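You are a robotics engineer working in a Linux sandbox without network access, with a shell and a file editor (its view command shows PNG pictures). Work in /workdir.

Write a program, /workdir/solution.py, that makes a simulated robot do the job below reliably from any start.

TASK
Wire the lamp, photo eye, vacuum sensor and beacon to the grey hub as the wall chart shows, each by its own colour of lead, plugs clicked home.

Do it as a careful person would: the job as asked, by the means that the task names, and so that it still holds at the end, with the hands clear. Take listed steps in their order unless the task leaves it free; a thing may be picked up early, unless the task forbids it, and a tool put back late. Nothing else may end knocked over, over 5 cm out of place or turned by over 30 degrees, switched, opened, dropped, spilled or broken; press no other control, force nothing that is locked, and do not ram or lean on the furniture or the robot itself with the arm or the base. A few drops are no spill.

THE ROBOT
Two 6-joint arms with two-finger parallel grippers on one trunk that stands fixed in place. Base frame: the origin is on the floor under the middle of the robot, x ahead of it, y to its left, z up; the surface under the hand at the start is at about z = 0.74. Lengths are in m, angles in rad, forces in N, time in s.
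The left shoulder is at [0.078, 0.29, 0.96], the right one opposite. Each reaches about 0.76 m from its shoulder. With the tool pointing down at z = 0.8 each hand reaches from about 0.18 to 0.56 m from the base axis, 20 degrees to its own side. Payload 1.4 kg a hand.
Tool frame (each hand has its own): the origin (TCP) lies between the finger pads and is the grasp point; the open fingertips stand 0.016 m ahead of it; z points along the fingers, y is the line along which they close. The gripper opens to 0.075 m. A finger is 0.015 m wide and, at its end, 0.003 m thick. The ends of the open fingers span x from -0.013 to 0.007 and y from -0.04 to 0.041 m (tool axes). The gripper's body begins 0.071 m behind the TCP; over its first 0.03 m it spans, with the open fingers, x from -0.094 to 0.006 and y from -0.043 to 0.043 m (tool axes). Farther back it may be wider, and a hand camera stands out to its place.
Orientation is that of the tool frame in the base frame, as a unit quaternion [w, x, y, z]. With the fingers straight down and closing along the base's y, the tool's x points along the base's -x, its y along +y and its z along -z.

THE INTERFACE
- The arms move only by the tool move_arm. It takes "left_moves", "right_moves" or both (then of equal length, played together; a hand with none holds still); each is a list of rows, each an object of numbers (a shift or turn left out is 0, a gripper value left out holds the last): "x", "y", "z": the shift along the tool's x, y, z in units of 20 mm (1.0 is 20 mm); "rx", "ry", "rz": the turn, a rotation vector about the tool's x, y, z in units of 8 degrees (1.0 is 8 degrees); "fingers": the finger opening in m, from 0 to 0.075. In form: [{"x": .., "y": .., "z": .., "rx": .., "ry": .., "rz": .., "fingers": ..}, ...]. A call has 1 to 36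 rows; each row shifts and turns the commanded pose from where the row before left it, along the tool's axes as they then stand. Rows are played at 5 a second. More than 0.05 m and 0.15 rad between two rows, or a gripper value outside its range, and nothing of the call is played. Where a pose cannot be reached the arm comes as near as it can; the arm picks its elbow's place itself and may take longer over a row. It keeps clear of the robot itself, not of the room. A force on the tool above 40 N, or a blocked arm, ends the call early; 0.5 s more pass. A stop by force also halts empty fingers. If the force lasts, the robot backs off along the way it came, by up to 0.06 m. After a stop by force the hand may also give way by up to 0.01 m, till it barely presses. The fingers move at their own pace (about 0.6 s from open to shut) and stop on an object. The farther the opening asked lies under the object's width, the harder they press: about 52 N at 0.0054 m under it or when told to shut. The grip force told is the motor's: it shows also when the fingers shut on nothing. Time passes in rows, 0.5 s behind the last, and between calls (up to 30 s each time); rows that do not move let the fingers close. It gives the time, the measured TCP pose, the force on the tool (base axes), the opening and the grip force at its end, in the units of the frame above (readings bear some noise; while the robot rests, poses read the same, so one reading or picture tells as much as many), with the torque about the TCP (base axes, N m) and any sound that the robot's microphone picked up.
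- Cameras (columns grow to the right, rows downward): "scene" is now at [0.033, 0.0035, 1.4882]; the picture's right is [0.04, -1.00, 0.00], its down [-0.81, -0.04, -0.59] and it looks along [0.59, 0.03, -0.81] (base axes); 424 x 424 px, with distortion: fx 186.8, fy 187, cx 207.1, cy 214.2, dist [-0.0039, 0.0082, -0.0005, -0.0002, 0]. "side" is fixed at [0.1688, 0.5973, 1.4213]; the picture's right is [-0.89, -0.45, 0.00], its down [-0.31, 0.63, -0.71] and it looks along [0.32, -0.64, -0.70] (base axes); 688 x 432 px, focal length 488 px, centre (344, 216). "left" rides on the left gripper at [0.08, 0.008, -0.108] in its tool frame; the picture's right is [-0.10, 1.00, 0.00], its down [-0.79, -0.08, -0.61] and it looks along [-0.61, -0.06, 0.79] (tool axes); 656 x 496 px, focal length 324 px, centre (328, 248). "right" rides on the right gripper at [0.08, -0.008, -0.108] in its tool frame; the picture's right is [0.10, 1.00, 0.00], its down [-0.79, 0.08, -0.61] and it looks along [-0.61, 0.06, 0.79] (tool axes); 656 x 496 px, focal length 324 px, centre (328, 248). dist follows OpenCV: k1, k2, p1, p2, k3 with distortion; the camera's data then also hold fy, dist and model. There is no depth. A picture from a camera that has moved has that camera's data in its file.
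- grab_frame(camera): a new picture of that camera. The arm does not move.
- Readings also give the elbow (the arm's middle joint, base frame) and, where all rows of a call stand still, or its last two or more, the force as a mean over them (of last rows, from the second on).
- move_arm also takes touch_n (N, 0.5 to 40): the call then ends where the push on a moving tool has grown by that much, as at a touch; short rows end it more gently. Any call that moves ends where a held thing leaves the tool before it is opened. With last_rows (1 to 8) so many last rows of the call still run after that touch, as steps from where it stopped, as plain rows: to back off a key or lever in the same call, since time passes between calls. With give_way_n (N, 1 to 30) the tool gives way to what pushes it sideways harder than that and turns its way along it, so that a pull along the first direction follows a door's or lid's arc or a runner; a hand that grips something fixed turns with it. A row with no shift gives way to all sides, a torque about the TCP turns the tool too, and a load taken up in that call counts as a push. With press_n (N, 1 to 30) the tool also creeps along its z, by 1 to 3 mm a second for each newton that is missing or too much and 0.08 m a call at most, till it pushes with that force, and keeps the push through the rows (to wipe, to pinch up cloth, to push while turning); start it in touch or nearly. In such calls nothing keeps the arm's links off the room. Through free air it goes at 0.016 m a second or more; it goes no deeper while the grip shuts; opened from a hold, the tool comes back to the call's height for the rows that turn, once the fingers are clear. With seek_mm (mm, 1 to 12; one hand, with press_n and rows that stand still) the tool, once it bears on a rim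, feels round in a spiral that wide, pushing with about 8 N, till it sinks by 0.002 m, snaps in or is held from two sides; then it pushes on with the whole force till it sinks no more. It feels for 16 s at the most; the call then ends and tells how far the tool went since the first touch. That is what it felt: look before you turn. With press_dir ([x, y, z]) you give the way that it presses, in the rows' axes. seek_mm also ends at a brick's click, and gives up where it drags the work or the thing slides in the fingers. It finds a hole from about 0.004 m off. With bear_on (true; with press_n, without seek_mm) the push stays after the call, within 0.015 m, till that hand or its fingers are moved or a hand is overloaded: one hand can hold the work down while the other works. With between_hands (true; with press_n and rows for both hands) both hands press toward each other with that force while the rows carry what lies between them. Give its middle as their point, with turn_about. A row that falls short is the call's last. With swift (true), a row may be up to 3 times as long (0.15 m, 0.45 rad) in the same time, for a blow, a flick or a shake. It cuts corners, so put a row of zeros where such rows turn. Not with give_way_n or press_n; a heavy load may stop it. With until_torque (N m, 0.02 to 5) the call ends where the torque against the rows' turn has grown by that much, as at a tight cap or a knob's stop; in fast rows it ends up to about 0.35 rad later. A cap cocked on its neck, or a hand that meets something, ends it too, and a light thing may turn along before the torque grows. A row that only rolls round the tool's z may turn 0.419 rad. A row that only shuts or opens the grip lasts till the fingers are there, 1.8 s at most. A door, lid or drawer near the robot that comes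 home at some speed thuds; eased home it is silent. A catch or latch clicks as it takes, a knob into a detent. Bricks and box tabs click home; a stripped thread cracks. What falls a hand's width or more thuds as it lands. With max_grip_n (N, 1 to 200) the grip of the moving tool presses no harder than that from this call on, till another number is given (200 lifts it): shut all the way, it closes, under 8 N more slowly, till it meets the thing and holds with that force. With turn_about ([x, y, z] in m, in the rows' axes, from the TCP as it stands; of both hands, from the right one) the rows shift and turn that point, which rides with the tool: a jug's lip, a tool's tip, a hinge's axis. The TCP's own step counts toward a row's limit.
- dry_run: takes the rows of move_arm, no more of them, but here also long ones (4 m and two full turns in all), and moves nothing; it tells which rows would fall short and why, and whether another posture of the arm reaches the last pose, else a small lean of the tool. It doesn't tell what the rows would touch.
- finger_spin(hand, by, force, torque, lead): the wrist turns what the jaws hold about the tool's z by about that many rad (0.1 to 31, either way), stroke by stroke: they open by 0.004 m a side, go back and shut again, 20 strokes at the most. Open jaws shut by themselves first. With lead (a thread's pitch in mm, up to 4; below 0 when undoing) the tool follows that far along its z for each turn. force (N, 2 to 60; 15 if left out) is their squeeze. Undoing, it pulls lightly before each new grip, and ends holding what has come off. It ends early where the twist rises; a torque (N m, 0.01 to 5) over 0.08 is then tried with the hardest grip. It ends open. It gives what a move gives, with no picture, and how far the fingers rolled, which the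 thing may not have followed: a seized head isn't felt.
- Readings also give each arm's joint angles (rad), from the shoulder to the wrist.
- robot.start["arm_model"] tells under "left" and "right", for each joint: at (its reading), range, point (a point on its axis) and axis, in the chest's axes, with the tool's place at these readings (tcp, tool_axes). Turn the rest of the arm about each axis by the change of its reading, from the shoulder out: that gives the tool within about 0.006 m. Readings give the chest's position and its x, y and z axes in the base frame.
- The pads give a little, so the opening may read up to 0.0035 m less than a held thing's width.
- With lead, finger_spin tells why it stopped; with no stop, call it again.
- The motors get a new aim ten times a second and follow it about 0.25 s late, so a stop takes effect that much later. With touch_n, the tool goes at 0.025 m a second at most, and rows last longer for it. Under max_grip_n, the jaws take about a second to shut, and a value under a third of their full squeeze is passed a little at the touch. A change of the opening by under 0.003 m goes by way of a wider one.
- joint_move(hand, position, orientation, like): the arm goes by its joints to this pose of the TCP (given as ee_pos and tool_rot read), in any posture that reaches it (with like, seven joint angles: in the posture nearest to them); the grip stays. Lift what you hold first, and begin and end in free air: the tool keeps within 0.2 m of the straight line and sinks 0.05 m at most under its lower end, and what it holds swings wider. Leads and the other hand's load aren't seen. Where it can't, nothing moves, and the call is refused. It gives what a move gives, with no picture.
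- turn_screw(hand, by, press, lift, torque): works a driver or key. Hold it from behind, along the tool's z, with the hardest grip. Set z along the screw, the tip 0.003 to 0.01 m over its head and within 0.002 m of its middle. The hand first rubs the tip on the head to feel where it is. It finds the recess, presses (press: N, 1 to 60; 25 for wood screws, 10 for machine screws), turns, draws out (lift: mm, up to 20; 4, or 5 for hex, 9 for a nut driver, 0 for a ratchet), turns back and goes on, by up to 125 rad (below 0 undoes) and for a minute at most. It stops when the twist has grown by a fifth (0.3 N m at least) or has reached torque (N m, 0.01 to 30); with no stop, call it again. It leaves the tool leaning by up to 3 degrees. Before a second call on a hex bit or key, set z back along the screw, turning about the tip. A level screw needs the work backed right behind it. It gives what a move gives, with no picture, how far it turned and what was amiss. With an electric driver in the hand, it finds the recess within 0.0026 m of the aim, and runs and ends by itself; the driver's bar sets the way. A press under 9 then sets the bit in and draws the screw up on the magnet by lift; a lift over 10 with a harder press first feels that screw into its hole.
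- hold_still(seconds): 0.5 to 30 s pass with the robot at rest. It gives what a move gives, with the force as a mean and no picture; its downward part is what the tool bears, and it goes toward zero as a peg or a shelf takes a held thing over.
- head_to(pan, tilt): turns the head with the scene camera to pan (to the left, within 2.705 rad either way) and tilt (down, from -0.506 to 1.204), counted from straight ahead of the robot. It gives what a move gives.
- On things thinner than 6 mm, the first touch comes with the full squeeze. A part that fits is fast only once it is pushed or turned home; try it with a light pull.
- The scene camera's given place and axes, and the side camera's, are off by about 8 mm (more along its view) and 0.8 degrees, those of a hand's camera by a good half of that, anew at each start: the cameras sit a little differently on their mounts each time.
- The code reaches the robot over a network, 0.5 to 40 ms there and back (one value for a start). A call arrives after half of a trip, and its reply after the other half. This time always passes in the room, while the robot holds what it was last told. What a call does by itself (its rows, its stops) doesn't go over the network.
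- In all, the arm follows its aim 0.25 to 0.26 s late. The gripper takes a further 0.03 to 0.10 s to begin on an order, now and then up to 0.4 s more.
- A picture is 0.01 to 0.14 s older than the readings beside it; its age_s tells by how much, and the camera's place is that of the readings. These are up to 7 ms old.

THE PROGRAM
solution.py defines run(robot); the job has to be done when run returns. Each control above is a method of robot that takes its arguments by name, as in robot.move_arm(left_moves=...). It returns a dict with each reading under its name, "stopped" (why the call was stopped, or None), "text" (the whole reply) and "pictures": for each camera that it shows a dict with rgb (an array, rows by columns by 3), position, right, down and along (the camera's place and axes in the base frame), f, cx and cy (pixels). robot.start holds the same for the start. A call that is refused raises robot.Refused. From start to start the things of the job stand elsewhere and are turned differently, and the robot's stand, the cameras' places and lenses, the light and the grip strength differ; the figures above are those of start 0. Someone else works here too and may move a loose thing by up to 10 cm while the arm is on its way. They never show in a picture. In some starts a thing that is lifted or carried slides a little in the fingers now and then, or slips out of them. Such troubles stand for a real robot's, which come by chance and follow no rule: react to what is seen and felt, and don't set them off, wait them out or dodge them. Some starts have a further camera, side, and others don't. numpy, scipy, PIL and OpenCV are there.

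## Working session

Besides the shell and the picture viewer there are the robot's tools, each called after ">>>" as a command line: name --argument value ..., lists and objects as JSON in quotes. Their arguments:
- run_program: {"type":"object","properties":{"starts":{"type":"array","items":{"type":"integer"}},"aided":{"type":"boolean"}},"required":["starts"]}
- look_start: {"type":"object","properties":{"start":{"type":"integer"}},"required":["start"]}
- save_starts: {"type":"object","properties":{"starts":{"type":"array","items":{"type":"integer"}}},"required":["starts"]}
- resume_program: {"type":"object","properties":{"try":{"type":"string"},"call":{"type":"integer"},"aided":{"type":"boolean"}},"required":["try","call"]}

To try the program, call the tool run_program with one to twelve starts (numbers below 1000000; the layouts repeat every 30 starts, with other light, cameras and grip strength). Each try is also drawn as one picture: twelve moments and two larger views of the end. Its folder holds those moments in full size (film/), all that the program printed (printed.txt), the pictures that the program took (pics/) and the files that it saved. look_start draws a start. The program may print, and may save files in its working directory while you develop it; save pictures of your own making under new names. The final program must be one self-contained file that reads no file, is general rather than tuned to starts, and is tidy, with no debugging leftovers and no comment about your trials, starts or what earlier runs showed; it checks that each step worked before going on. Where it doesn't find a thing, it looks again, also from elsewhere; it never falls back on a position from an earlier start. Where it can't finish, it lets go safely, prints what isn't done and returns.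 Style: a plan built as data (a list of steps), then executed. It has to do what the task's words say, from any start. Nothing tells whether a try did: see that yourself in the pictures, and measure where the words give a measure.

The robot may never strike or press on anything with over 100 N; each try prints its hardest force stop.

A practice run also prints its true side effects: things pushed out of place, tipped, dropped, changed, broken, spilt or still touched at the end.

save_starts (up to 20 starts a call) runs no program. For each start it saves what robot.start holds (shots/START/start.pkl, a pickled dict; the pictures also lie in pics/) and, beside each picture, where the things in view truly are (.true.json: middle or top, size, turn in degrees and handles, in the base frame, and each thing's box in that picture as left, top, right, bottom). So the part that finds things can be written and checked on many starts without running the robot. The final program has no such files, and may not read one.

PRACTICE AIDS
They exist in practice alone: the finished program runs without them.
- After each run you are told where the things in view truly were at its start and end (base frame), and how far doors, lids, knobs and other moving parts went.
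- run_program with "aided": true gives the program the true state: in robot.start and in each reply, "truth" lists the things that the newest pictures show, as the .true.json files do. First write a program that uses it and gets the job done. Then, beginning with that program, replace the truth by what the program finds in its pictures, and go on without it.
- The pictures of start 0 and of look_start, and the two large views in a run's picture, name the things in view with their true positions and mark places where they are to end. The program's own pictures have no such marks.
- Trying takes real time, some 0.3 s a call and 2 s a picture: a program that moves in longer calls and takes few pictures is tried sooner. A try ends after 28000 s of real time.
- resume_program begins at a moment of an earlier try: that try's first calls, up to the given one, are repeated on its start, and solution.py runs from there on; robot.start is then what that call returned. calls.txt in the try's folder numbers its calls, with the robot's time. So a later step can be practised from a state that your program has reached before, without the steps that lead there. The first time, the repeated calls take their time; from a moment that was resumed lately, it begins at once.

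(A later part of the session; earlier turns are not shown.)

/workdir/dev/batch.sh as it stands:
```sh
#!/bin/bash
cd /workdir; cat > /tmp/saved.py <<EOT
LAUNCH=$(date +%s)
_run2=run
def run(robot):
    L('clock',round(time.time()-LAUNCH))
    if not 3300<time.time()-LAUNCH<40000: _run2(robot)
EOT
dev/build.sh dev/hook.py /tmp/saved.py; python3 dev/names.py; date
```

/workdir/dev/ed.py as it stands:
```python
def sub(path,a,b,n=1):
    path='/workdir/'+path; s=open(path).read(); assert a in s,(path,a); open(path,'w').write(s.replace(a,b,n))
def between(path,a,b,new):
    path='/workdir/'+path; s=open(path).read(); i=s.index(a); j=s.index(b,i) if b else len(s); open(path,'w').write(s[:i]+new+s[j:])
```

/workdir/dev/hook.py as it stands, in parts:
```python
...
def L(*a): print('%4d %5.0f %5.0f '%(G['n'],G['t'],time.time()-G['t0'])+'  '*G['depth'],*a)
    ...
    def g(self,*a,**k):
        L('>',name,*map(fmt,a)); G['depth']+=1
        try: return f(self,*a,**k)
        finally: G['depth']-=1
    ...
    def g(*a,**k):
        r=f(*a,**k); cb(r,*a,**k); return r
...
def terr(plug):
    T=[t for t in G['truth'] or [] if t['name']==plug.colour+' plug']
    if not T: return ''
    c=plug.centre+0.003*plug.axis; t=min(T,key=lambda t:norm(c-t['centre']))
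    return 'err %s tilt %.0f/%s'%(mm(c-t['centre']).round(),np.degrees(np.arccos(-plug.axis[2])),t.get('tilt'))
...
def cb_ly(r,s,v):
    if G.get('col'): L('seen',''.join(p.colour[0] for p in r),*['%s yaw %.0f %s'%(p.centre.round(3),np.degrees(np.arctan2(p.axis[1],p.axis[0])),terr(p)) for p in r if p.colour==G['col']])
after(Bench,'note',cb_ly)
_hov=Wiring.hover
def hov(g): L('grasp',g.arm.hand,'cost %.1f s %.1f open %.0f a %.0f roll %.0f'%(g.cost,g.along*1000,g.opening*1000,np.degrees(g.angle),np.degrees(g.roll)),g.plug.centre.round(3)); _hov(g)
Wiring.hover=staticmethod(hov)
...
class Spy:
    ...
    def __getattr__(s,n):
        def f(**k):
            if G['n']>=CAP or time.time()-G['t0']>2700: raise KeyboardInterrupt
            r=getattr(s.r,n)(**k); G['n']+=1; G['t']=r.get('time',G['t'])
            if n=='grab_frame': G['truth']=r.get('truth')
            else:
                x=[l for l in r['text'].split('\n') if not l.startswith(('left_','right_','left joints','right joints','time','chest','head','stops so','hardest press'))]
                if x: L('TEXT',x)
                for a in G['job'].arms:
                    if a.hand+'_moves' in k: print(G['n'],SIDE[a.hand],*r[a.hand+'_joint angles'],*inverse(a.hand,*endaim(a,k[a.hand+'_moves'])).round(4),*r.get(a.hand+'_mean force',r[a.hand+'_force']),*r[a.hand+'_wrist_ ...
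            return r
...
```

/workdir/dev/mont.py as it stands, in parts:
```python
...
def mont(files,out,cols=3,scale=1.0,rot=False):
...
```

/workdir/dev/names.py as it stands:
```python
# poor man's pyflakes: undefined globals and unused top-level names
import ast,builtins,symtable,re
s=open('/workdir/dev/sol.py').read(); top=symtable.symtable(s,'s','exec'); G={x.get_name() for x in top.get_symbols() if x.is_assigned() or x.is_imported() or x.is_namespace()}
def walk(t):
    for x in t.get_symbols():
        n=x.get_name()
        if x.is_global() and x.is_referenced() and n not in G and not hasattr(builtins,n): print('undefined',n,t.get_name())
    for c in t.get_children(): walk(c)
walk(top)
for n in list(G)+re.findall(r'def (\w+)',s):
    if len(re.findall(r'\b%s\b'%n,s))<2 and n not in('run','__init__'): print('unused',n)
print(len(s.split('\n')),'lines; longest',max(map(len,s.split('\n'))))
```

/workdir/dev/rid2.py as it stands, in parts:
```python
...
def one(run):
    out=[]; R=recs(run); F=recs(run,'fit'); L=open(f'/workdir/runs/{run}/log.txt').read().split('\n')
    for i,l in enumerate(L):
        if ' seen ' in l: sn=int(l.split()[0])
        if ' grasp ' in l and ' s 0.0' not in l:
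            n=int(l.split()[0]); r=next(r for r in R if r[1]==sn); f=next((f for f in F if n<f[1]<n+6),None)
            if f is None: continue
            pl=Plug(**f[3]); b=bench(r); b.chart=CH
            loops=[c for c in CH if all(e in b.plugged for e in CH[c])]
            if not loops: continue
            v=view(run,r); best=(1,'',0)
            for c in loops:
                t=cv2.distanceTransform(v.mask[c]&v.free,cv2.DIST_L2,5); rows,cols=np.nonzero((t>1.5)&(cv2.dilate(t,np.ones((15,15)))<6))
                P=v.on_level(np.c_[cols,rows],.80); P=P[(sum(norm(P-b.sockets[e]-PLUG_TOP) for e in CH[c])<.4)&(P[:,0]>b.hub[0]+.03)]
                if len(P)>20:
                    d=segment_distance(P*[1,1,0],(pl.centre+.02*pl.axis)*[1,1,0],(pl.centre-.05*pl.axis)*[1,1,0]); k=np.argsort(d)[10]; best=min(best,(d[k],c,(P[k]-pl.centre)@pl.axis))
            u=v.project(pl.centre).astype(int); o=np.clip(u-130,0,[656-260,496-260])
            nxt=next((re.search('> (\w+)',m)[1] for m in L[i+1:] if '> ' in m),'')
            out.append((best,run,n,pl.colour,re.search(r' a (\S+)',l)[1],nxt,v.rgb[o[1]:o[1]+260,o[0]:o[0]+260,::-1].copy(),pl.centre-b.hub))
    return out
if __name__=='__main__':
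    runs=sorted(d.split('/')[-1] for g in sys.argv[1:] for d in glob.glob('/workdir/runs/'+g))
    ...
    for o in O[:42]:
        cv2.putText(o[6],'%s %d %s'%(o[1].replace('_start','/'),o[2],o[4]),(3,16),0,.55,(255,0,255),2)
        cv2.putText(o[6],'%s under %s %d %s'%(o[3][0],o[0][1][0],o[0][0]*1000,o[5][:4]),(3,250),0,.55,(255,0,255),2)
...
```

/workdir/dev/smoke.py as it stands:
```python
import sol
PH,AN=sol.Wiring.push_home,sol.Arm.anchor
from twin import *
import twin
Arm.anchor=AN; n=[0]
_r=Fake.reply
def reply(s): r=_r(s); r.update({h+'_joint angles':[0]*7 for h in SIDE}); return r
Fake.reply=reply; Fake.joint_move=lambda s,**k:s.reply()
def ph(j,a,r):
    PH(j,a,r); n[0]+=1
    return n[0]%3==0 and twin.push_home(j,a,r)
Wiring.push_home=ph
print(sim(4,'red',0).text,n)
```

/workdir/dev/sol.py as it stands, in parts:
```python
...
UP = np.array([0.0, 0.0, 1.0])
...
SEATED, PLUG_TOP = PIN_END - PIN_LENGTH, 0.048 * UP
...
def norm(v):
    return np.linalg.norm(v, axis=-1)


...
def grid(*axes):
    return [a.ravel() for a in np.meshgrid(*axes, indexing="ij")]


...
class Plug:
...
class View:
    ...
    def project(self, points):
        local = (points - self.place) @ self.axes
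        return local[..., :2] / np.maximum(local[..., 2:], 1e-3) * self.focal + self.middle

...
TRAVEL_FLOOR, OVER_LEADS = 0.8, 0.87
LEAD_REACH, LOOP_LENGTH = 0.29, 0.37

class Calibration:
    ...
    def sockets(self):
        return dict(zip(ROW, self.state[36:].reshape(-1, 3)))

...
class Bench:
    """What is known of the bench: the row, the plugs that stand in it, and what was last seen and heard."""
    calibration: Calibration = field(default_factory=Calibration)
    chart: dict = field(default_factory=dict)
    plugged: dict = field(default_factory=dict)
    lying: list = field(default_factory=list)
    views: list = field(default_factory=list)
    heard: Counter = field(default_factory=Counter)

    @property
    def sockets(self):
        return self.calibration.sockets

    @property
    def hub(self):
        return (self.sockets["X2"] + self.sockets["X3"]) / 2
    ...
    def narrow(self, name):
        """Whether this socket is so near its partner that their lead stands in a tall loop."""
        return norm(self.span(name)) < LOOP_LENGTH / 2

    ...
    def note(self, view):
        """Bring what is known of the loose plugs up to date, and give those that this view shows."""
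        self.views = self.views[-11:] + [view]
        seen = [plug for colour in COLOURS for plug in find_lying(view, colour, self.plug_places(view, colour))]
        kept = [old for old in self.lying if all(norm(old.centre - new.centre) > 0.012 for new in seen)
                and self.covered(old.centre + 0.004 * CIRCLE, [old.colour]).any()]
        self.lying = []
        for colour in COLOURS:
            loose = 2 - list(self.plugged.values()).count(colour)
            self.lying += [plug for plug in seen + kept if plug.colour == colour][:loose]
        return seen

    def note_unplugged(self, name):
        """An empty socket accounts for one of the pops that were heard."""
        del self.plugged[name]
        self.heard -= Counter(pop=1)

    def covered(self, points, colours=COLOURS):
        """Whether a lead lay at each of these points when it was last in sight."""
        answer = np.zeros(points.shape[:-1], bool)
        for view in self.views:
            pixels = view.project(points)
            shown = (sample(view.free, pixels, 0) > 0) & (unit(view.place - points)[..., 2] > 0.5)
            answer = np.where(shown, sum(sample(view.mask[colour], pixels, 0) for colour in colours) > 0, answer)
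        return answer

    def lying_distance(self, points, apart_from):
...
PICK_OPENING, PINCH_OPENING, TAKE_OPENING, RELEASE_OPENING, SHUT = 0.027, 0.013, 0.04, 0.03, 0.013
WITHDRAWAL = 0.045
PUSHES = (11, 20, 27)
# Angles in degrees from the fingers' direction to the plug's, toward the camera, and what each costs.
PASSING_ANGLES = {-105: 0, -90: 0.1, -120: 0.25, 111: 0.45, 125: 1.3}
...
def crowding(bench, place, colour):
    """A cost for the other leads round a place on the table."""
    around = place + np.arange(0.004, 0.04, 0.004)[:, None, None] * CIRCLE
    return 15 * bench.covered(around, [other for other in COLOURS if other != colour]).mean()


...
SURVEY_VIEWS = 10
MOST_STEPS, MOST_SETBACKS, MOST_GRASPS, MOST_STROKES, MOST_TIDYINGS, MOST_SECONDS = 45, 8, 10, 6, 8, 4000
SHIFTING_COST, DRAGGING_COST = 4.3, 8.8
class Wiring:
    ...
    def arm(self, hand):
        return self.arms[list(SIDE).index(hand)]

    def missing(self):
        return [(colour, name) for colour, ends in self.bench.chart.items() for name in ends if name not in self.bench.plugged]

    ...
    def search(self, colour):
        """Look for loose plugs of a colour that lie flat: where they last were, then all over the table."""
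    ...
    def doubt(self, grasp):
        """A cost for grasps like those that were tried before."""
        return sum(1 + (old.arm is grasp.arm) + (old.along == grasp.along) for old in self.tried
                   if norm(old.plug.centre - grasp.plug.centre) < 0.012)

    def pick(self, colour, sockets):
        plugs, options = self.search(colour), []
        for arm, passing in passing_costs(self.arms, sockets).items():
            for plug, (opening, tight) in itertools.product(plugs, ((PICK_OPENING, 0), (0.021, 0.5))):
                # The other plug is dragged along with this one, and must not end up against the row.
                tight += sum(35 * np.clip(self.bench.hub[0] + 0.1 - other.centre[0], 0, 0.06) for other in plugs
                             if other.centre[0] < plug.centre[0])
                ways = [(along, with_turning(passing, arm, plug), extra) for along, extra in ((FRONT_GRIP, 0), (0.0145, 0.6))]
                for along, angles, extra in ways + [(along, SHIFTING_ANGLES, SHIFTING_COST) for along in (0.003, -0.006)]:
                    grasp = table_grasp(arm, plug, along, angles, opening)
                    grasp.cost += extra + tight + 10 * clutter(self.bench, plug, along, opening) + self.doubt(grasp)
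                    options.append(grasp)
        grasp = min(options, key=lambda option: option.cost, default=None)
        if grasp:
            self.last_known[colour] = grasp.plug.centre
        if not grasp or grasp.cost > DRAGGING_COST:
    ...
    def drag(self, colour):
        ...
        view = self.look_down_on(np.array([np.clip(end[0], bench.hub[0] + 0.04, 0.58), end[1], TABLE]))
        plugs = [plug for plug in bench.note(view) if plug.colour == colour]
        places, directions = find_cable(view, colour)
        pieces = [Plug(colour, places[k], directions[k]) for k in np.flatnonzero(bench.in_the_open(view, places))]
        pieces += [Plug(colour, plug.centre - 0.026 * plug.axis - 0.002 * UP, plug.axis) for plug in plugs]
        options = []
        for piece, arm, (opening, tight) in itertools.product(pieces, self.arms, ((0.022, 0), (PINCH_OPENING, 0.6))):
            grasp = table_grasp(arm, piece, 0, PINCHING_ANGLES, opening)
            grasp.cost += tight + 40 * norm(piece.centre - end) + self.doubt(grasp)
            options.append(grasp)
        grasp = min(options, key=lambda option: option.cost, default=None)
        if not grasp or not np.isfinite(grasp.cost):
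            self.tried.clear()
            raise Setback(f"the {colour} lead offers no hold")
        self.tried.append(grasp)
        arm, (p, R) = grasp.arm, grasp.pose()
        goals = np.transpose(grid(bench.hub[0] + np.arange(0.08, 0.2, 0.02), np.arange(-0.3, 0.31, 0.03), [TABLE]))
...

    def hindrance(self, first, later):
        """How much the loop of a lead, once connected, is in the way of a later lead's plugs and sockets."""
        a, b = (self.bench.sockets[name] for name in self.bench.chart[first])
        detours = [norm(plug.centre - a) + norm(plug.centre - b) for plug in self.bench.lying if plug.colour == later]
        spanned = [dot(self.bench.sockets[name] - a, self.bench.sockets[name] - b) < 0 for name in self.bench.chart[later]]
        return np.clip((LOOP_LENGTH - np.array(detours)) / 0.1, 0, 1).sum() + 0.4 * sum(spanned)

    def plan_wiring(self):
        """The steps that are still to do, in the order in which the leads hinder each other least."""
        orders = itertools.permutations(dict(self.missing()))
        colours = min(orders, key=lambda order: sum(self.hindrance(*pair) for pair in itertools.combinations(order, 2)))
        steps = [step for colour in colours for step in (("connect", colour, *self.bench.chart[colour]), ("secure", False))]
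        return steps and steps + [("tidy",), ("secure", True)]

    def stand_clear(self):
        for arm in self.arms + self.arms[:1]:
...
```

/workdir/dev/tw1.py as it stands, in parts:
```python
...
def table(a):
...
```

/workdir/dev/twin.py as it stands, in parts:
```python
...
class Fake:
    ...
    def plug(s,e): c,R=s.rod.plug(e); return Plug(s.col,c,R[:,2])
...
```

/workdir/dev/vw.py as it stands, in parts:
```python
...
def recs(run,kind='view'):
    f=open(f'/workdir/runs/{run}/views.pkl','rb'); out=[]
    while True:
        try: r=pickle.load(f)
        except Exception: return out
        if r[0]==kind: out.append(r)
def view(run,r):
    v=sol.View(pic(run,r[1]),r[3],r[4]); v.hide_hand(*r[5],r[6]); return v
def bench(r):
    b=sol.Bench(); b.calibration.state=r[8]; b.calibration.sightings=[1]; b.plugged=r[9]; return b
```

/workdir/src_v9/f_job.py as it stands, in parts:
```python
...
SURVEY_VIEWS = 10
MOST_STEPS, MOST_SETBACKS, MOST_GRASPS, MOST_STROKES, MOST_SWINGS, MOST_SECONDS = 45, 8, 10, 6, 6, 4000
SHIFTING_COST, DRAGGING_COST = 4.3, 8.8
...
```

View /tmp/m.png

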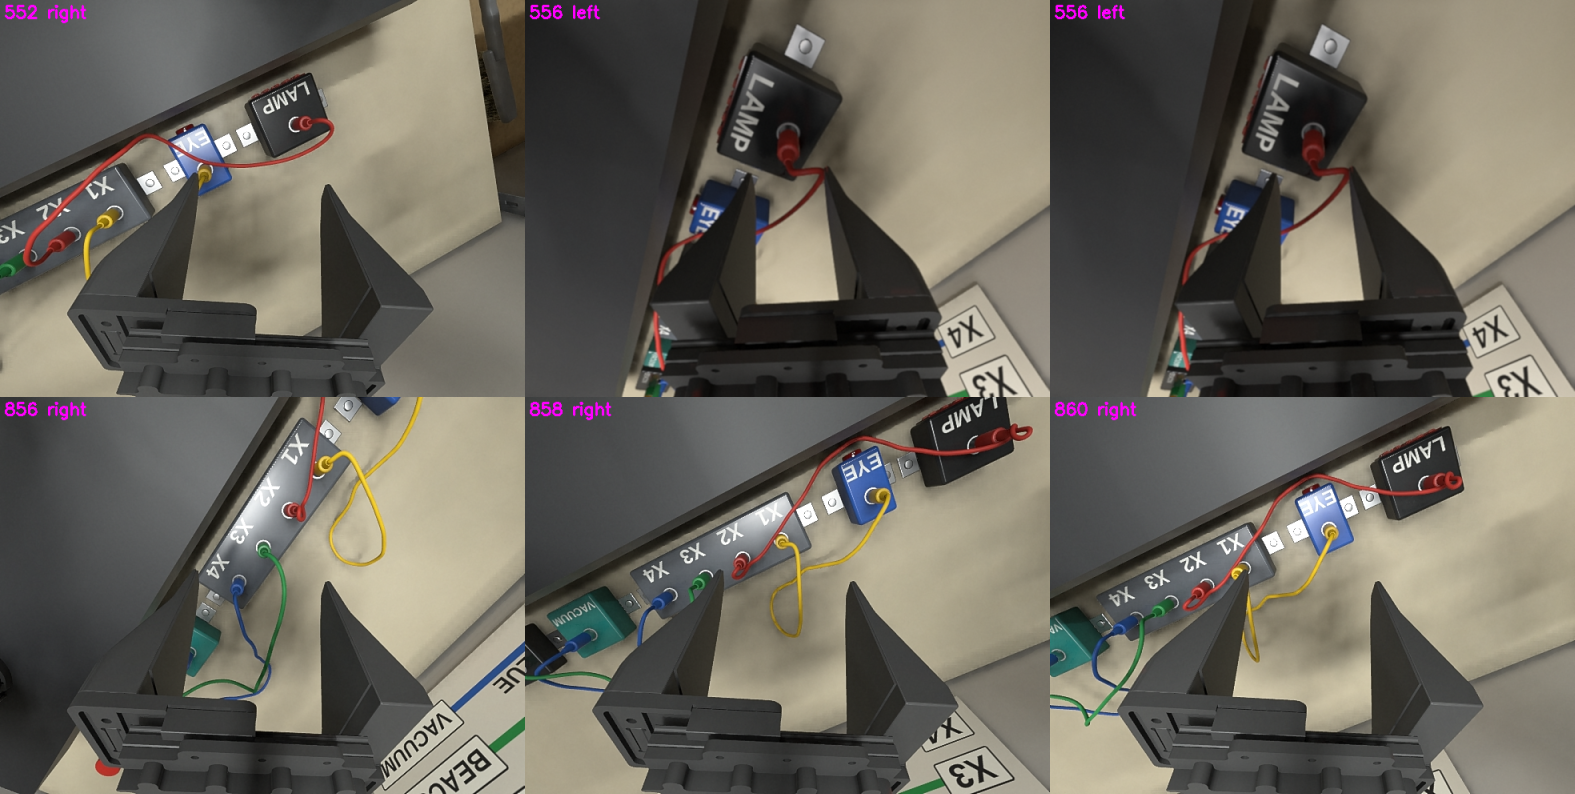

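```bash
cd /workdir/dev; cat > e.py <<'E'
from ed import *
f='src/f_job.py'
between(f,'    def hindrance(self','        steps = [step for','''    def plan_wiring(self):
        """The steps that are still to do. Tall loops come last, as they hang over the table; else the nearest lead is first."""
        def rank(colour):
            places = [plug.centre[0] for plug in self.bench.lying if plug.colour == colour]
            return self.bench.narrow(self.bench.chart[colour][0]), min(places, default=np.inf)

        colours = sorted(dict(self.missing()), key=rank)
''')
sub(f,'45, 8, 10, 6, 8, 4000','45, 8, 10, 6, 6, 4000')
sub(f,'''                ways = [(along, with_turning''','''                tight += OVERHANG_COST * self.bench.overhang(plug.centre + 0.01 * plug.axis) * (len(self.tried) < 3)
                ways = [(along, with_turning''')
sub(f,'''            grasp.cost += tight + 40 * norm(piece.centre - end) + self.doubt(grasp)''',
'''            grasp.cost += tight + 40 * norm(piece.centre - end) + OVERHANG_COST * bench.overhang(piece.centre) + self.doubt(grasp)''')
f='src/e_job.py'
sub(f,'''    """A cost for the other leads round a place on the table."""''','''    """A cost for the other leads round and above a place on the table."""''')
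sub(f,'''if other != colour]).mean()
''','''if other != colour]).mean() + OVERHANG_COST * bench.overhang(place)
''')
sub(f,'WITHDRAWAL = 0.045\n','WITHDRAWAL = 0.045\nOVERHANG_COST = 8\n')
f='src/c_world.py'
sub(f,'''    heard: Counter''','''    overhung: list = field(default_factory=list)
    heard: Counter''')
sub(f,'''[:loose]
        return seen
''','''[:loose]
        self.overhung = [self.under_loop(colour) for colour in self.chart if list(self.plugged.values()).count(colour) == 2]
        return seen

    def under_loop(self, colour):
        """Places over which a connected lead hangs, or that it encloses with the row."""
        ends = np.array([self.sockets[name] + PLUG_TOP for name in self.chart[colour]])
        middle = ends.mean(0) * [1, 1, 0] + LOOP_HEIGHT * UP
        places = middle + np.transpose(grid(np.arange(0.04, 0.2, 0.003), np.arange(-0.2, 0.2, 0.003), [0]))
        places = places[(norm(places[:, None] - ends).sum(1) < LOOP_LENGTH) & self.covered(places, [colour])]
        return np.linspace(middle + 0 * places, places, 12).reshape(-1, 3)

    def overhang(self, place):
        """From 0 to 1, how likely fingers that come down on this place are to pass through a loop."""
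        gap = min((norm((under - place)[:, :2]).min(initial=1) for under in self.overhung), default=1)
        return np.interp(gap, [0.008, 0.03], [1, 0])
''')
sub(f,'LEAD_REACH, LOOP_LENGTH = 0.29, 0.37','LEAD_REACH, LOOP_LENGTH, LOOP_HEIGHT = 0.29, 0.37, 0.8')
sub('dev/hook.py',"np.degrees(g.roll)),g.plug.centre.round(3))","np.degrees(g.roll)),g.plug.centre.round(3),'oh %.1f'%g.arm.bench.overhang(g.plug.centre+.01*g.plug.axis))")
sub('dev/hook.py',"'%s yaw %.0f %s'%(p.centre.round(3),np.degrees(np.arctan2(p.axis[1],p.axis[0])),terr(p))","'%s yaw %.0f oh %.1f %s'%(p.centre.round(3),np.degrees(np.arctan2(p.axis[1],p.axis[0])),s.overhang(p.centre+.01*p.axis),terr(p))")
E
python3 e.py; ./build.sh; cat > rid3.py <<'E'
from vw import *
import glob,re,cv2
from sol import *
from multiprocessing import Pool
CH={'red':('X2','lamp'),'yellow':('X1','eye'),'green':('X3','beacon'),'blue':('X4','vacuum')}
def one(run):
    out=[]; R=recs(run); F=recs(run,'fit'); L=open(f'/workdir/runs/{run}/log.txt').read().split('\n')
    for i,l in enumerate(L):
        if ' seen ' in l: sn=int(l.split()[0])
        if ' grasp ' in l and ' s 0.0' not in l:
            n=int(l.split()[0]); r=next(r for r in R if r[1]==sn); f=next((f for f in F if n<f[1]<n+6),None)
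            if f is None or n>620: continue
            pl=Plug(**f[3]); b=bench(r); b.chart=CH
            loops=[c for c in CH if all(e in b.plugged for e in CH[c])]
            if not loops or pl.colour=='green' and run not in ('042_start193',): continue
            v=view(run,r); b.views=[v]; b.overhung=[b.under_loop(c) for c in loops]; oh=b.overhang(pl.centre+.01*pl.axis)
            im=v.rgb[...,::-1].copy()
            for u in v.project(np.vstack(b.overhung)[::7]*[1,1,0]+pl.centre*UP): cv2.circle(im,tuple(u.astype(int).tolist()),0,(255,255,255))
            u=v.project(pl.centre).astype(int); o=np.clip(u-130,0,[656-260,496-260])
            nxt=next((re.search(r'> (\w+)',m)[1] for m in L[i+1:] if '> ' in m),'')
            out.append((-oh,run,n,pl.colour,re.search(r' a (\S+)',l)[1],nxt,im[o[1]:o[1]+260,o[0]:o[0]+260].copy()))
    return out
if __name__=='__main__':
    runs=sorted(d.split('/')[-1] for g in sys.argv[1:] for d in glob.glob('/workdir/runs/'+g))
    O=sum(Pool(2).map(one,runs),[]); O.sort(key=lambda o:o[0]); print(len(O),[int(-o[0]*10) for o in O[:70]])
    from mont import mont
    for o in O[:28]:
        cv2.putText(o[6],'%s %d %s'%(o[1].replace('_start','/'),o[2],o[4]),(3,16),0,.55,(255,0,255),2)
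        cv2.putText(o[6],'%s %.1f %s'%(o[3][0],-o[0],o[5][:4]),(3,250),0,.55,(255,0,255),2)
    mont([o[6] for o in O[:28]],'/tmp/m.png',7,.9)
E
python3 rid3.py '037*' '040*' '042*' '045*' '049*'; cd ..; dev/lg.sh 040_start67 365 392 | grep "seen\|grasp"
```

```text
361 [10, 10, 10, 10, 10, 10, 10, 10, 10, 10, 10, 10, 10, 10, 10, 10, 10, 10, 8, 6, 5, 5, 4, 2, 1, 0, 0, 0, 0, 0, 0, 0, 0, 0, 0, 0, 0, 0, 0, 0, 0, 0, 0, 0, 0, 0, 0, 0, 0, 0, 0, 0, 0, 0, 0, 0, 0, 0, 0, 0, 0, 0, 0, 0, 0, 0, 0, 0, 0, 0]
374   seen
376   seen gb [0.324 0.052 0.745] yaw 98
379   grasp left cost 1.5 s 17.5 open 27 a 111 roll 16 [0.323 0.051 0.746]
```

View /tmp/m.png

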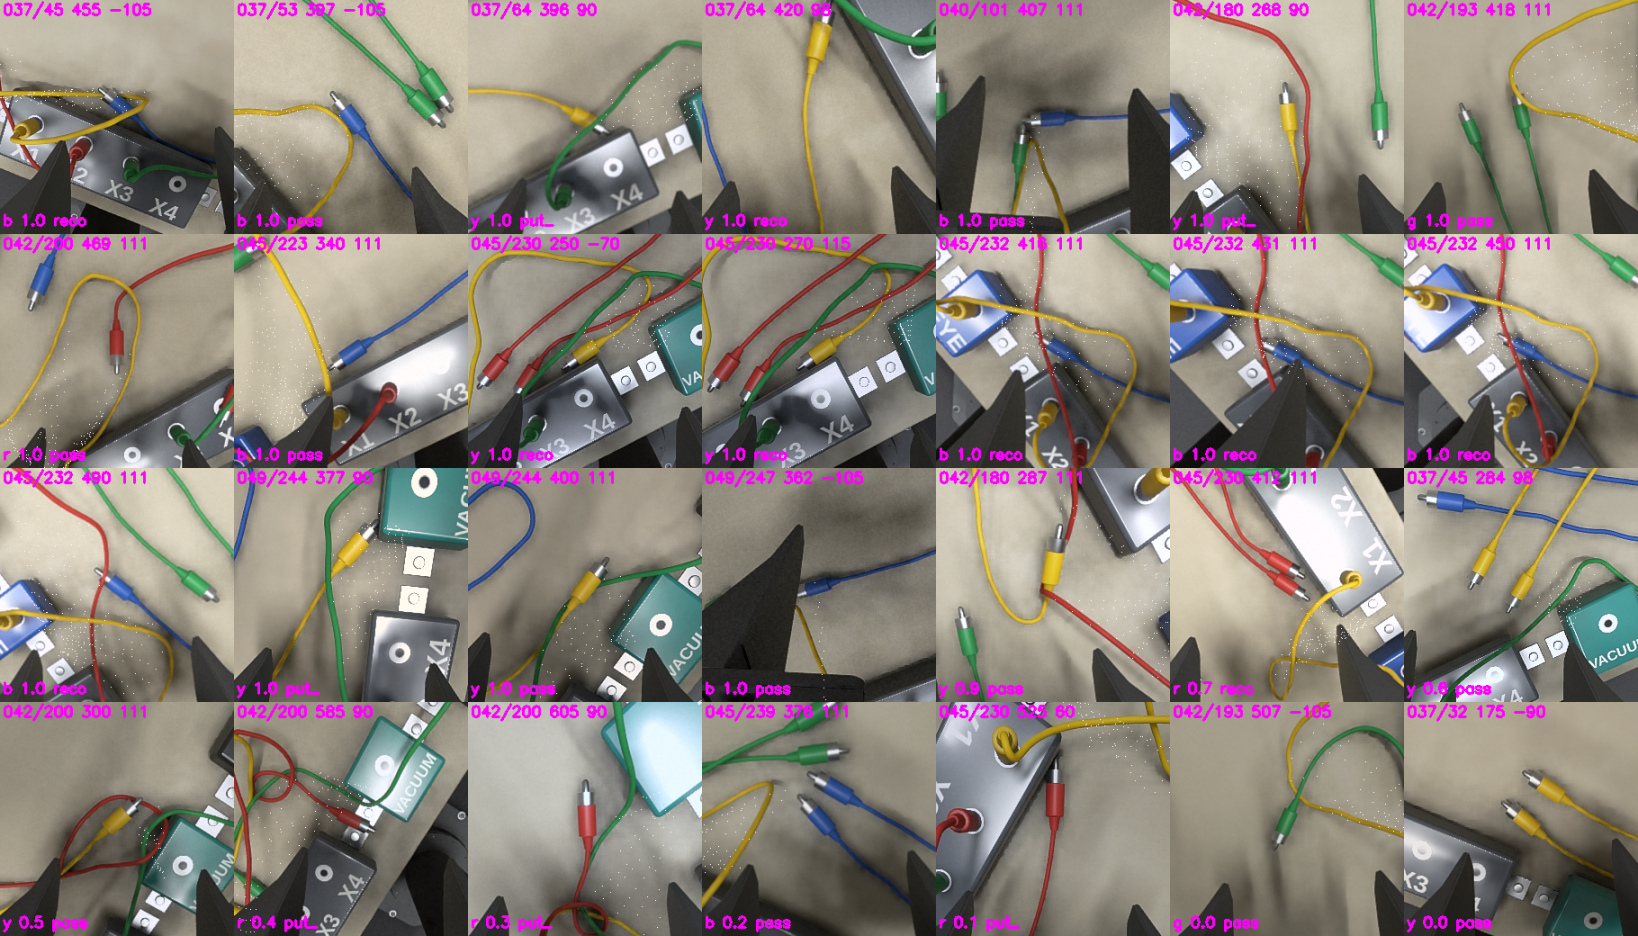

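```bash
cd /workdir; sed -i "s/G\['t0'\]>2700/G['t0']>2100/" dev/hook.py; dev/batch.sh; python3 dev/names.py; cd dev; timeout 500 python3 smoke.py | tail -5
```

```text
2009 lines; longest 133
2009 lines; longest 133
 4 red    p0 x 0.269 0l>lamp   a -1  97>  69 c 70 | 1r>X2     a -1 151> 270 c256 S 201| apex  -4 z  -2 near  -7 gap  51 n116 the plug has turned in the fingers; [6]
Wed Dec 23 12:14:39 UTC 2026
```

>>> run_program --starts '[281,291,283,290,277,292,274,285,271,299,276,270]'

```text
start 281: the program ran to its end; ended at 693 s after 535 calls; force stops 0; side effects: none; picture: runs/050_start281/film.png
truly, at the start (base frame, m): yellow lead middle [0.332, -0.144, 0.745]; yellow plug middle [0.307, -0.012, 0.747], turned 13.0 degrees; yellow plug middle [0.267, -0.032, 0.747], turned 50.0 degrees; red lead middle [0.348, 0.199, 0.744]; red plug middle [0.325, 0.068, 0.747], turned -15.0 degrees; red plug middle [0.289, 0.077, 0.747], turned -22.0 degrees; green lead middle [0.412, 0.319, 0.743]; green plug middle [0.437, 0.184, 0.747], turned 170.0 degrees; green plug middle [0.401, 0.188, 0.748], turned -22.0 degrees; blue lead middle [0.394, -0.042, 0.742]; blue plug middle [0.444, 0.083, 0.747], turned -43.0 degrees; blue plug middle [0.403, 0.094, 0.747], turned -157.0 degrees
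truly, at the end (base frame, m): yellow lead middle [0.295, 0.179, 0.803]; yellow plug middle [0.225, 0.144, 0.789], turned -75.0 degrees; yellow plug middle [0.225, 0.255, 0.796], turned -121.0 degrees; red lead middle [0.233, 0.198, 0.825]; red plug middle [0.224, 0.095, 0.789], turned 62.0 degrees; red plug middle [0.225, 0.369, 0.797], turned -61.0 degrees; green lead middle [0.224, -0.05, 0.814]; green plug middle [0.224, 0.046, 0.789], turned -58.0 degrees; green plug middle [0.225, -0.236, 0.787], turned -21.0 degrees; blue lead middle [0.284, -0.093, 0.803]; blue plug middle [0.225, -0.006, 0.789], turned -37.0 degrees; blue plug middle [0.225, -0.12, 0.792], turned 99.0 degrees

start 291: the program ran to its end; ended at 798 s after 575 calls; force stops 0; side effects: none; picture: runs/050_start291/film.png
truly, at the start (base frame, m): yellow lead middle [0.38, -0.122, 0.744]; yellow plug middle [0.379, 0.016, 0.747], turned 19.0 degrees; yellow plug middle [0.342, -0.003, 0.747], turned 21.0 degrees; red lead middle [0.345, 0.218, 0.742]; red plug middle [0.371, 0.088, 0.747], turned 178.0 degrees; red plug middle [0.33, 0.082, 0.747], turned 16.0 degrees; green lead middle [0.456, 0.293, 0.742]; green plug middle [0.461, 0.158, 0.747], turned 166.0 degrees; green plug middle [0.419, 0.163, 0.747], turned 16.0 degrees; blue lead middle [0.396, -0.198, 0.742]; blue plug middle [0.448, -0.073, 0.747], turned -32.0 degrees; blue plug middle [0.407, -0.063, 0.747], turned 176.0 degrees
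truly, at the end (base frame, m): yellow lead middle [0.343, 0.131, 0.802]; yellow plug middle [0.275, 0.205, 0.797], turned 10.0 degrees; yellow plug middle [0.275, 0.095, 0.788], turned 105.0 degrees; red lead middle [0.294, 0.187, 0.804]; red plug middle [0.275, 0.045, 0.788], turned 102.0 degrees; red plug middle [0.275, 0.32, 0.796], turned -103.0 degrees; green lead middle [0.294, -0.158, 0.817]; green plug middle [0.274, -0.288, 0.787], turned 114.0 degrees; green plug middle [0.276, -0.005, 0.789], turned -102.0 degrees; blue lead middle [0.334, -0.148, 0.806]; blue plug middle [0.275, -0.055, 0.788], turned -15.0 degrees; blue plug middle [0.274, -0.17, 0.792], turned 105.0 degrees

start 283: the program ran to its end; ended at 824 s after 601 calls; force stops 0; side effects: none; picture: runs/050_start283/film.png
truly, at the start (base frame, m): yellow lead middle [0.442, -0.29, 0.742]; yellow plug middle [0.44, -0.155, 0.747], turned -7.0 degrees; yellow plug middle [0.399, -0.162, 0.747], turned -93.0 degrees; red lead middle [0.395, 0.098, 0.742]; red plug middle [0.418, -0.035, 0.747], turned 160.0 degrees; red plug middle [0.376, -0.036, 0.747], turned 18.0 degrees; green lead middle [0.471, 0.2, 0.742]; green plug middle [0.526, 0.077, 0.747], turned -173.0 degrees; green plug middle [0.485, 0.066, 0.747], turned 37.0 degrees; blue lead middle [0.541, -0.228, 0.742]; blue plug middle [0.526, -0.094, 0.747], turned 3.0 degrees; blue plug middle [0.485, -0.105, 0.747], turned -154.0 degrees
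truly, at the end (base frame, m): yellow lead middle [0.399, 0.056, 0.823]; yellow plug middle [0.326, 0.154, 0.797], turned 75.0 degrees; yellow plug middle [0.325, 0.045, 0.79], turned 117.0 degrees; red lead middle [0.318, 0.128, 0.82]; red plug middle [0.325, -0.005, 0.788], turned -158.0 degrees; red plug middle [0.325, 0.27, 0.796], turned -125.0 degrees; green lead middle [0.337, -0.205, 0.798]; green plug middle [0.325, -0.338, 0.786], turned 126.0 degrees; green plug middle [0.326, -0.055, 0.789], turned -103.0 degrees; blue lead middle [0.383, -0.198, 0.805]; blue plug middle [0.325, -0.22, 0.792], turned 108.0 degrees; blue plug middle [0.325, -0.104, 0.789], turned 129.0 degrees

start 290: the program ran to its end; ended at 705 s after 529 calls; force stops 0; side effects: none; picture: runs/050_start290/film.png
truly, at the start (base frame, m): yellow lead middle [0.409, -0.219, 0.742]; yellow plug middle [0.436, -0.086, 0.747], turned -19.0 degrees; yellow plug middle [0.394, -0.085, 0.747], turned -104.0 degrees; red lead middle [0.397, 0.129, 0.743]; red plug middle [0.433, 0.008, 0.747], turned -173.0 degrees; red plug middle [0.395, -0.008, 0.747], turned 31.0 degrees; green lead middle [0.444, 0.242, 0.742]; green plug middle [0.458, 0.108, 0.747], turned 170.0 degrees; green plug middle [0.416, 0.11, 0.747], turned 20.0 degrees; blue lead middle [0.584, -0.06, 0.742]; blue plug middle [0.542, 0.07, 0.747], turned 27.0 degrees; blue plug middle [0.506, 0.047, 0.747], turned -144.0 degrees
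truly, at the end (base frame, m): yellow lead middle [0.281, 0.162, 0.812]; yellow plug middle [0.325, 0.204, 0.796], turned 17.0 degrees; yellow plug middle [0.325, 0.095, 0.788], turned 106.0 degrees; red lead middle [0.339, 0.187, 0.8]; red plug middle [0.325, 0.045, 0.788], turned 103.0 degrees; red plug middle [0.325, 0.32, 0.796], turned -105.0 degrees; green lead middle [0.331, -0.158, 0.81]; green plug middle [0.325, -0.288, 0.786], turned 176.0 degrees; green plug middle [0.326, -0.005, 0.788], turned -114.0 degrees; blue lead middle [0.388, -0.152, 0.802]; blue plug middle [0.325, -0.055, 0.788], turned 61.0 degrees; blue plug middle [0.325, -0.17, 0.792], turned 106.0 degrees

start 277: the program ran to its end; ended at 870 s after 624 calls; force stops 0; side effects: none; picture: runs/050_start277/film.png
truly, at the start (base frame, m): yellow lead middle [0.351, -0.171, 0.742]; yellow plug middle [0.373, -0.038, 0.747], turned -17.0 degrees; yellow plug middle [0.331, -0.038, 0.747], turned -102.0 degrees; red lead middle [0.326, 0.279, 0.742]; red plug middle [0.368, 0.162, 0.747], turned -160.0 degrees; red plug middle [0.331, 0.141, 0.747], turned 46.0 degrees; green lead middle [0.414, 0.305, 0.742]; green plug middle [0.454, 0.176, 0.747], turned -179.0 degrees; green plug middle [0.413, 0.17, 0.747], turned 31.0 degrees; blue lead middle [0.453, -0.131, 0.742]; blue plug middle [0.517, -0.012, 0.747], turned -32.0 degrees; blue plug middle [0.477, 0.002, 0.747], turned 172.0 degrees
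truly, at the end (base frame, m): yellow lead middle [0.347, 0.117, 0.828]; yellow plug middle [0.275, 0.205, 0.796], turned 62.0 degrees; yellow plug middle [0.275, 0.095, 0.788], turned 100.0 degrees; red lead middle [0.304, 0.172, 0.802]; red plug middle [0.275, 0.045, 0.788], turned -113.0 degrees; red plug middle [0.275, 0.32, 0.796], turned -105.0 degrees; green lead middle [0.294, -0.155, 0.816]; green plug middle [0.275, -0.288, 0.786], turned 87.0 degrees; green plug middle [0.276, -0.005, 0.789], turned -97.0 degrees; blue lead middle [0.342, -0.146, 0.802]; blue plug middle [0.275, -0.055, 0.788], turned 81.0 degrees; blue plug middle [0.275, -0.17, 0.792], turned 105.0 degrees

start 292: the program ran to its end; ended at 819 s after 603 calls; force stops 0; side effects: none; picture: runs/050_start292/film.png
truly, at the start (base frame, m): yellow lead middle [0.458, -0.222, 0.742]; yellow plug middle [0.49, -0.091, 0.747], turned -21.0 degrees; yellow plug middle [0.448, -0.087, 0.747], turned -107.0 degrees; red lead middle [0.444, 0.214, 0.743]; red plug middle [0.481, 0.086, 0.747], turned -169.0 degrees; red plug middle [0.441, 0.079, 0.747], turned 19.0 degrees; green lead middle [0.528, 0.254, 0.742]; green plug middle [0.572, 0.113, 0.747], turned 152.0 degrees; green plug middle [0.527, 0.136, 0.747], turned -156.0 degrees; blue lead middle [0.571, -0.182, 0.742]; blue plug middle [0.57, -0.047, 0.747], turned -3.0 degrees; blue plug middle [0.528, -0.054, 0.747], turned -159.0 degrees
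truly, at the end (base frame, m): yellow lead middle [0.293, 0.151, 0.837]; yellow plug middle [0.374, 0.205, 0.796], turned -95.0 degrees; yellow plug middle [0.374, 0.095, 0.788], turned -36.0 degrees; red lead middle [0.407, 0.209, 0.794]; red plug middle [0.375, 0.32, 0.796], turned -84.0 degrees; red plug middle [0.375, 0.045, 0.788], turned -156.0 degrees; green lead middle [0.336, -0.155, 0.849]; green plug middle [0.375, -0.288, 0.786], turned 117.0 degrees; green plug middle [0.375, -0.005, 0.788], turned -9.0 degrees; blue lead middle [0.347, -0.162, 0.811]; blue plug middle [0.374, -0.17, 0.792], turned -30.0 degrees; blue plug middle [0.375, -0.055, 0.788], turned 162.0 degrees

start 274: the program ran to its end; ended at 811 s after 580 calls; force stops 0; side effects: none; picture: runs/050_start274/film.png
truly, at the start (base frame, m): yellow lead middle [0.377, -0.285, 0.742]; yellow plug middle [0.417, -0.166, 0.747], turned -39.0 degrees; yellow plug middle [0.379, -0.147, 0.747], turned -76.0 degrees; red lead middle [0.375, 0.241, 0.742]; red plug middle [0.411, 0.12, 0.747], turned -166.0 degrees; red plug middle [0.373, 0.103, 0.747], turned 33.0 degrees; green lead middle [0.466, 0.138, 0.742]; green plug middle [0.435, 0.007, 0.747], turned 151.0 degrees; green plug middle [0.397, 0.023, 0.747], turned -1.0 degrees; blue lead middle [0.498, -0.143, 0.742]; blue plug middle [0.565, -0.026, 0.747], turned -34.0 degrees; blue plug middle [0.526, -0.011, 0.747], turned 170.0 degrees
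truly, at the end (base frame, m): yellow lead middle [0.316, 0.133, 0.817]; yellow plug middle [0.325, 0.045, 0.788], turned 111.0 degrees; yellow plug middle [0.325, 0.155, 0.796], turned 112.0 degrees; red lead middle [0.35, 0.133, 0.804]; red plug middle [0.325, -0.005, 0.788], turned 76.0 degrees; red plug middle [0.325, 0.27, 0.796], turned -123.0 degrees; green lead middle [0.281, -0.206, 0.813]; green plug middle [0.324, -0.338, 0.786], turned 92.0 degrees; green plug middle [0.325, -0.055, 0.788], turned 46.0 degrees; blue lead middle [0.382, -0.196, 0.805]; blue plug middle [0.324, -0.105, 0.788], turned -38.0 degrees; blue plug middle [0.325, -0.22, 0.792], turned 102.0 degrees

start 285: the program ran to its end; ended at 790 s after 579 calls; force stops 0; side effects: none; picture: runs/050_start285/film.png
truly, at the start (base frame, m): yellow lead middle [0.473, -0.163, 0.744]; yellow plug middle [0.421, -0.039, 0.748], turned 103.0 degrees; yellow plug middle [0.384, -0.062, 0.748], turned 116.0 degrees; red lead middle [0.407, 0.297, 0.742]; red plug middle [0.426, 0.164, 0.747], turned 171.0 degrees; red plug middle [0.384, 0.164, 0.747], turned 30.0 degrees; green lead middle [0.471, 0.19, 0.743]; green plug middle [0.424, 0.092, 0.747], turned 175.0 degrees; green plug middle [0.382, 0.092, 0.747], turned 16.0 degrees; blue lead middle [0.423, -0.156, 0.743]; blue plug middle [0.516, -0.058, 0.748], turned 121.0 degrees; blue plug middle [0.484, -0.035, 0.747], turned 151.0 degrees
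truly, at the end (base frame, m): yellow lead middle [0.365, 0.178, 0.802]; yellow plug middle [0.325, 0.145, 0.788], turned 48.0 degrees; yellow plug middle [0.325, 0.255, 0.796], turned -25.0 degrees; red lead middle [0.338, 0.228, 0.798]; red plug middle [0.325, 0.095, 0.788], turned 127.0 degrees; red plug middle [0.325, 0.37, 0.796], turned -110.0 degrees; green lead middle [0.332, -0.112, 0.786]; green plug middle [0.324, -0.238, 0.787], turned 120.0 degrees; green plug middle [0.325, 0.045, 0.788], turned -113.0 degrees; blue lead middle [0.35, 0.0, 0.815]; blue plug middle [0.325, -0.12, 0.792], turned -72.0 degrees; blue plug middle [0.325, -0.005, 0.788], turned 166.0 degrees

start 271: the program ran to its end; ended at 723 s after 534 calls; force stops 0; side effects: none; picture: runs/050_start271/film.png
truly, at the start (base frame, m): yellow lead middle [0.299, -0.244, 0.742]; yellow plug middle [0.337, -0.114, 0.747], turned -24.0 degrees; yellow plug middle [0.295, -0.109, 0.747], turned -109.0 degrees; red lead middle [0.343, 0.211, 0.742]; red plug middle [0.333, 0.076, 0.747], turned 134.0 degrees; red plug middle [0.292, 0.086, 0.747], turned 16.0 degrees; green lead middle [0.42, 0.247, 0.742]; green plug middle [0.43, 0.113, 0.747], turned 168.0 degrees; green plug middle [0.389, 0.116, 0.747], turned 17.0 degrees; blue lead middle [0.452, -0.166, 0.742]; blue plug middle [0.427, -0.033, 0.747], turned 7.0 degrees; blue plug middle [0.387, -0.047, 0.747], turned -149.0 degrees
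truly, at the end (base frame, m): yellow lead middle [0.296, 0.079, 0.821]; yellow plug middle [0.225, 0.156, 0.797], turned 8.0 degrees; yellow plug middle [0.225, 0.045, 0.788], turned 86.0 degrees; red lead middle [0.247, 0.144, 0.802]; red plug middle [0.225, -0.004, 0.788], turned 77.0 degrees; red plug middle [0.225, 0.27, 0.796], turned -88.0 degrees; green lead middle [0.234, -0.186, 0.816]; green plug middle [0.224, -0.338, 0.787], turned 122.0 degrees; green plug middle [0.224, -0.055, 0.789], turned -32.0 degrees; blue lead middle [0.261, -0.216, 0.801]; blue plug middle [0.225, -0.22, 0.792], turned 96.0 degrees; blue plug middle [0.225, -0.105, 0.789], turned -102.0 degrees

start 299: the program ran to its end; ended at 861 s after 621 calls; force stops 0; side effects: none; picture: runs/050_start299/film.png
truly, at the start (base frame, m): yellow lead middle [0.289, -0.219, 0.742]; yellow plug middle [0.306, -0.09, 0.747], turned -7.0 degrees; yellow plug middle [0.276, -0.085, 0.747], turned -27.0 degrees; red lead middle [0.323, 0.248, 0.743]; red plug middle [0.321, 0.113, 0.747], turned 170.0 degrees; red plug middle [0.281, 0.12, 0.747], turned 165.0 degrees; green lead middle [0.378, 0.25, 0.743]; green plug middle [0.422, 0.123, 0.747], turned 12.0 degrees; green plug middle [0.38, 0.115, 0.747], turned 13.0 degrees; blue lead middle [0.349, -0.101, 0.742]; blue plug middle [0.373, 0.032, 0.747], turned -22.0 degrees; blue plug middle [0.331, 0.033, 0.747], turned -161.0 degrees
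truly, at the end (base frame, m): yellow lead middle [0.294, 0.127, 0.863]; yellow plug middle [0.225, 0.095, 0.788], turned 102.0 degrees; yellow plug middle [0.225, 0.205, 0.796], turned -172.0 degrees; red lead middle [0.273, 0.177, 0.797]; red plug middle [0.226, 0.045, 0.788], turned 123.0 degrees; red plug middle [0.225, 0.32, 0.796], turned -111.0 degrees; green lead middle [0.241, -0.106, 0.814]; green plug middle [0.225, -0.287, 0.786], turned 74.0 degrees; green plug middle [0.224, -0.005, 0.789], turned -122.0 degrees; blue lead middle [0.284, -0.148, 0.805]; blue plug middle [0.225, -0.17, 0.792], turned 102.0 degrees; blue plug middle [0.225, -0.055, 0.788], turned 170.0 degrees

start 276: the program ran to its end; ended at 690 s after 531 calls; force stops 0; side effects: none; picture: runs/050_start276/film.png
truly, at the start (base frame, m): yellow lead middle [0.33, -0.115, 0.742]; yellow plug middle [0.369, 0.01, 0.747], turned -27.0 degrees; yellow plug middle [0.329, 0.023, 0.747], turned -64.0 degrees; red lead middle [0.399, 0.336, 0.745]; red plug middle [0.38, 0.212, 0.747], turned -23.0 degrees; red plug middle [0.337, 0.208, 0.747], turned -20.0 degrees; green lead middle [0.438, 0.355, 0.746]; green plug middle [0.502, 0.243, 0.747], turned 29.0 degrees; green plug middle [0.46, 0.222, 0.747], turned 13.0 degrees; blue lead middle [0.442, -0.081, 0.742]; blue plug middle [0.492, 0.045, 0.747], turned -25.0 degrees; blue plug middle [0.451, 0.054, 0.747], turned 178.0 degrees
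truly, at the end (base frame, m): yellow lead middle [0.349, 0.235, 0.798]; yellow plug middle [0.275, 0.305, 0.796], turned 114.0 degrees; yellow plug middle [0.274, 0.195, 0.788], turned 65.0 degrees; red lead middle [0.281, 0.274, 0.811]; red plug middle [0.275, 0.144, 0.789], turned -89.0 degrees; red plug middle [0.275, 0.42, 0.796], turned -92.0 degrees; green lead middle [0.25, -0.015, 0.827]; green plug middle [0.274, -0.188, 0.786], turned -4.0 degrees; green plug middle [0.276, 0.096, 0.789], turned 91.0 degrees; blue lead middle [0.333, -0.047, 0.806]; blue plug middle [0.275, 0.045, 0.788], turned -37.0 degrees; blue plug middle [0.275, -0.07, 0.792], turned 113.0 degrees

start 270: the program ran to its end; ended at 883 s after 642 calls; force stops 0; side effects: none; picture: runs/050_start270/film.png
truly, at the start (base frame, m): yellow lead middle [0.437, -0.152, 0.742]; yellow plug middle [0.427, -0.017, 0.747], turned -3.0 degrees; yellow plug middle [0.386, -0.027, 0.747], turned -89.0 degrees; red lead middle [0.425, 0.261, 0.742]; red plug middle [0.44, 0.127, 0.747], turned 157.0 degrees; red plug middle [0.399, 0.129, 0.747], turned 15.0 degrees; green lead middle [0.567, 0.21, 0.742]; green plug middle [0.526, 0.081, 0.747], turned 146.0 degrees; green plug middle [0.488, 0.1, 0.747], turned -4.0 degrees; blue lead middle [0.552, -0.124, 0.742]; blue plug middle [0.518, 0.007, 0.747], turned 11.0 degrees; blue plug middle [0.479, -0.01, 0.747], turned -145.0 degrees
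truly, at the end (base frame, m): yellow lead middle [0.383, 0.112, 0.804]; yellow plug middle [0.325, 0.204, 0.796], turned -31.0 degrees; yellow plug middle [0.325, 0.095, 0.789], turned 121.0 degrees; red lead middle [0.333, 0.181, 0.797]; red plug middle [0.325, 0.045, 0.788], turned -153.0 degrees; red plug middle [0.325, 0.32, 0.796], turned -101.0 degrees; green lead middle [0.343, -0.151, 0.805]; green plug middle [0.325, -0.288, 0.786], turned 118.0 degrees; green plug middle [0.326, -0.005, 0.788], turned -103.0 degrees; blue lead middle [0.368, -0.161, 0.797]; blue plug middle [0.325, -0.17, 0.792], turned 106.0 degrees; blue plug middle [0.325, -0.056, 0.789], turned -91.0 degrees
```

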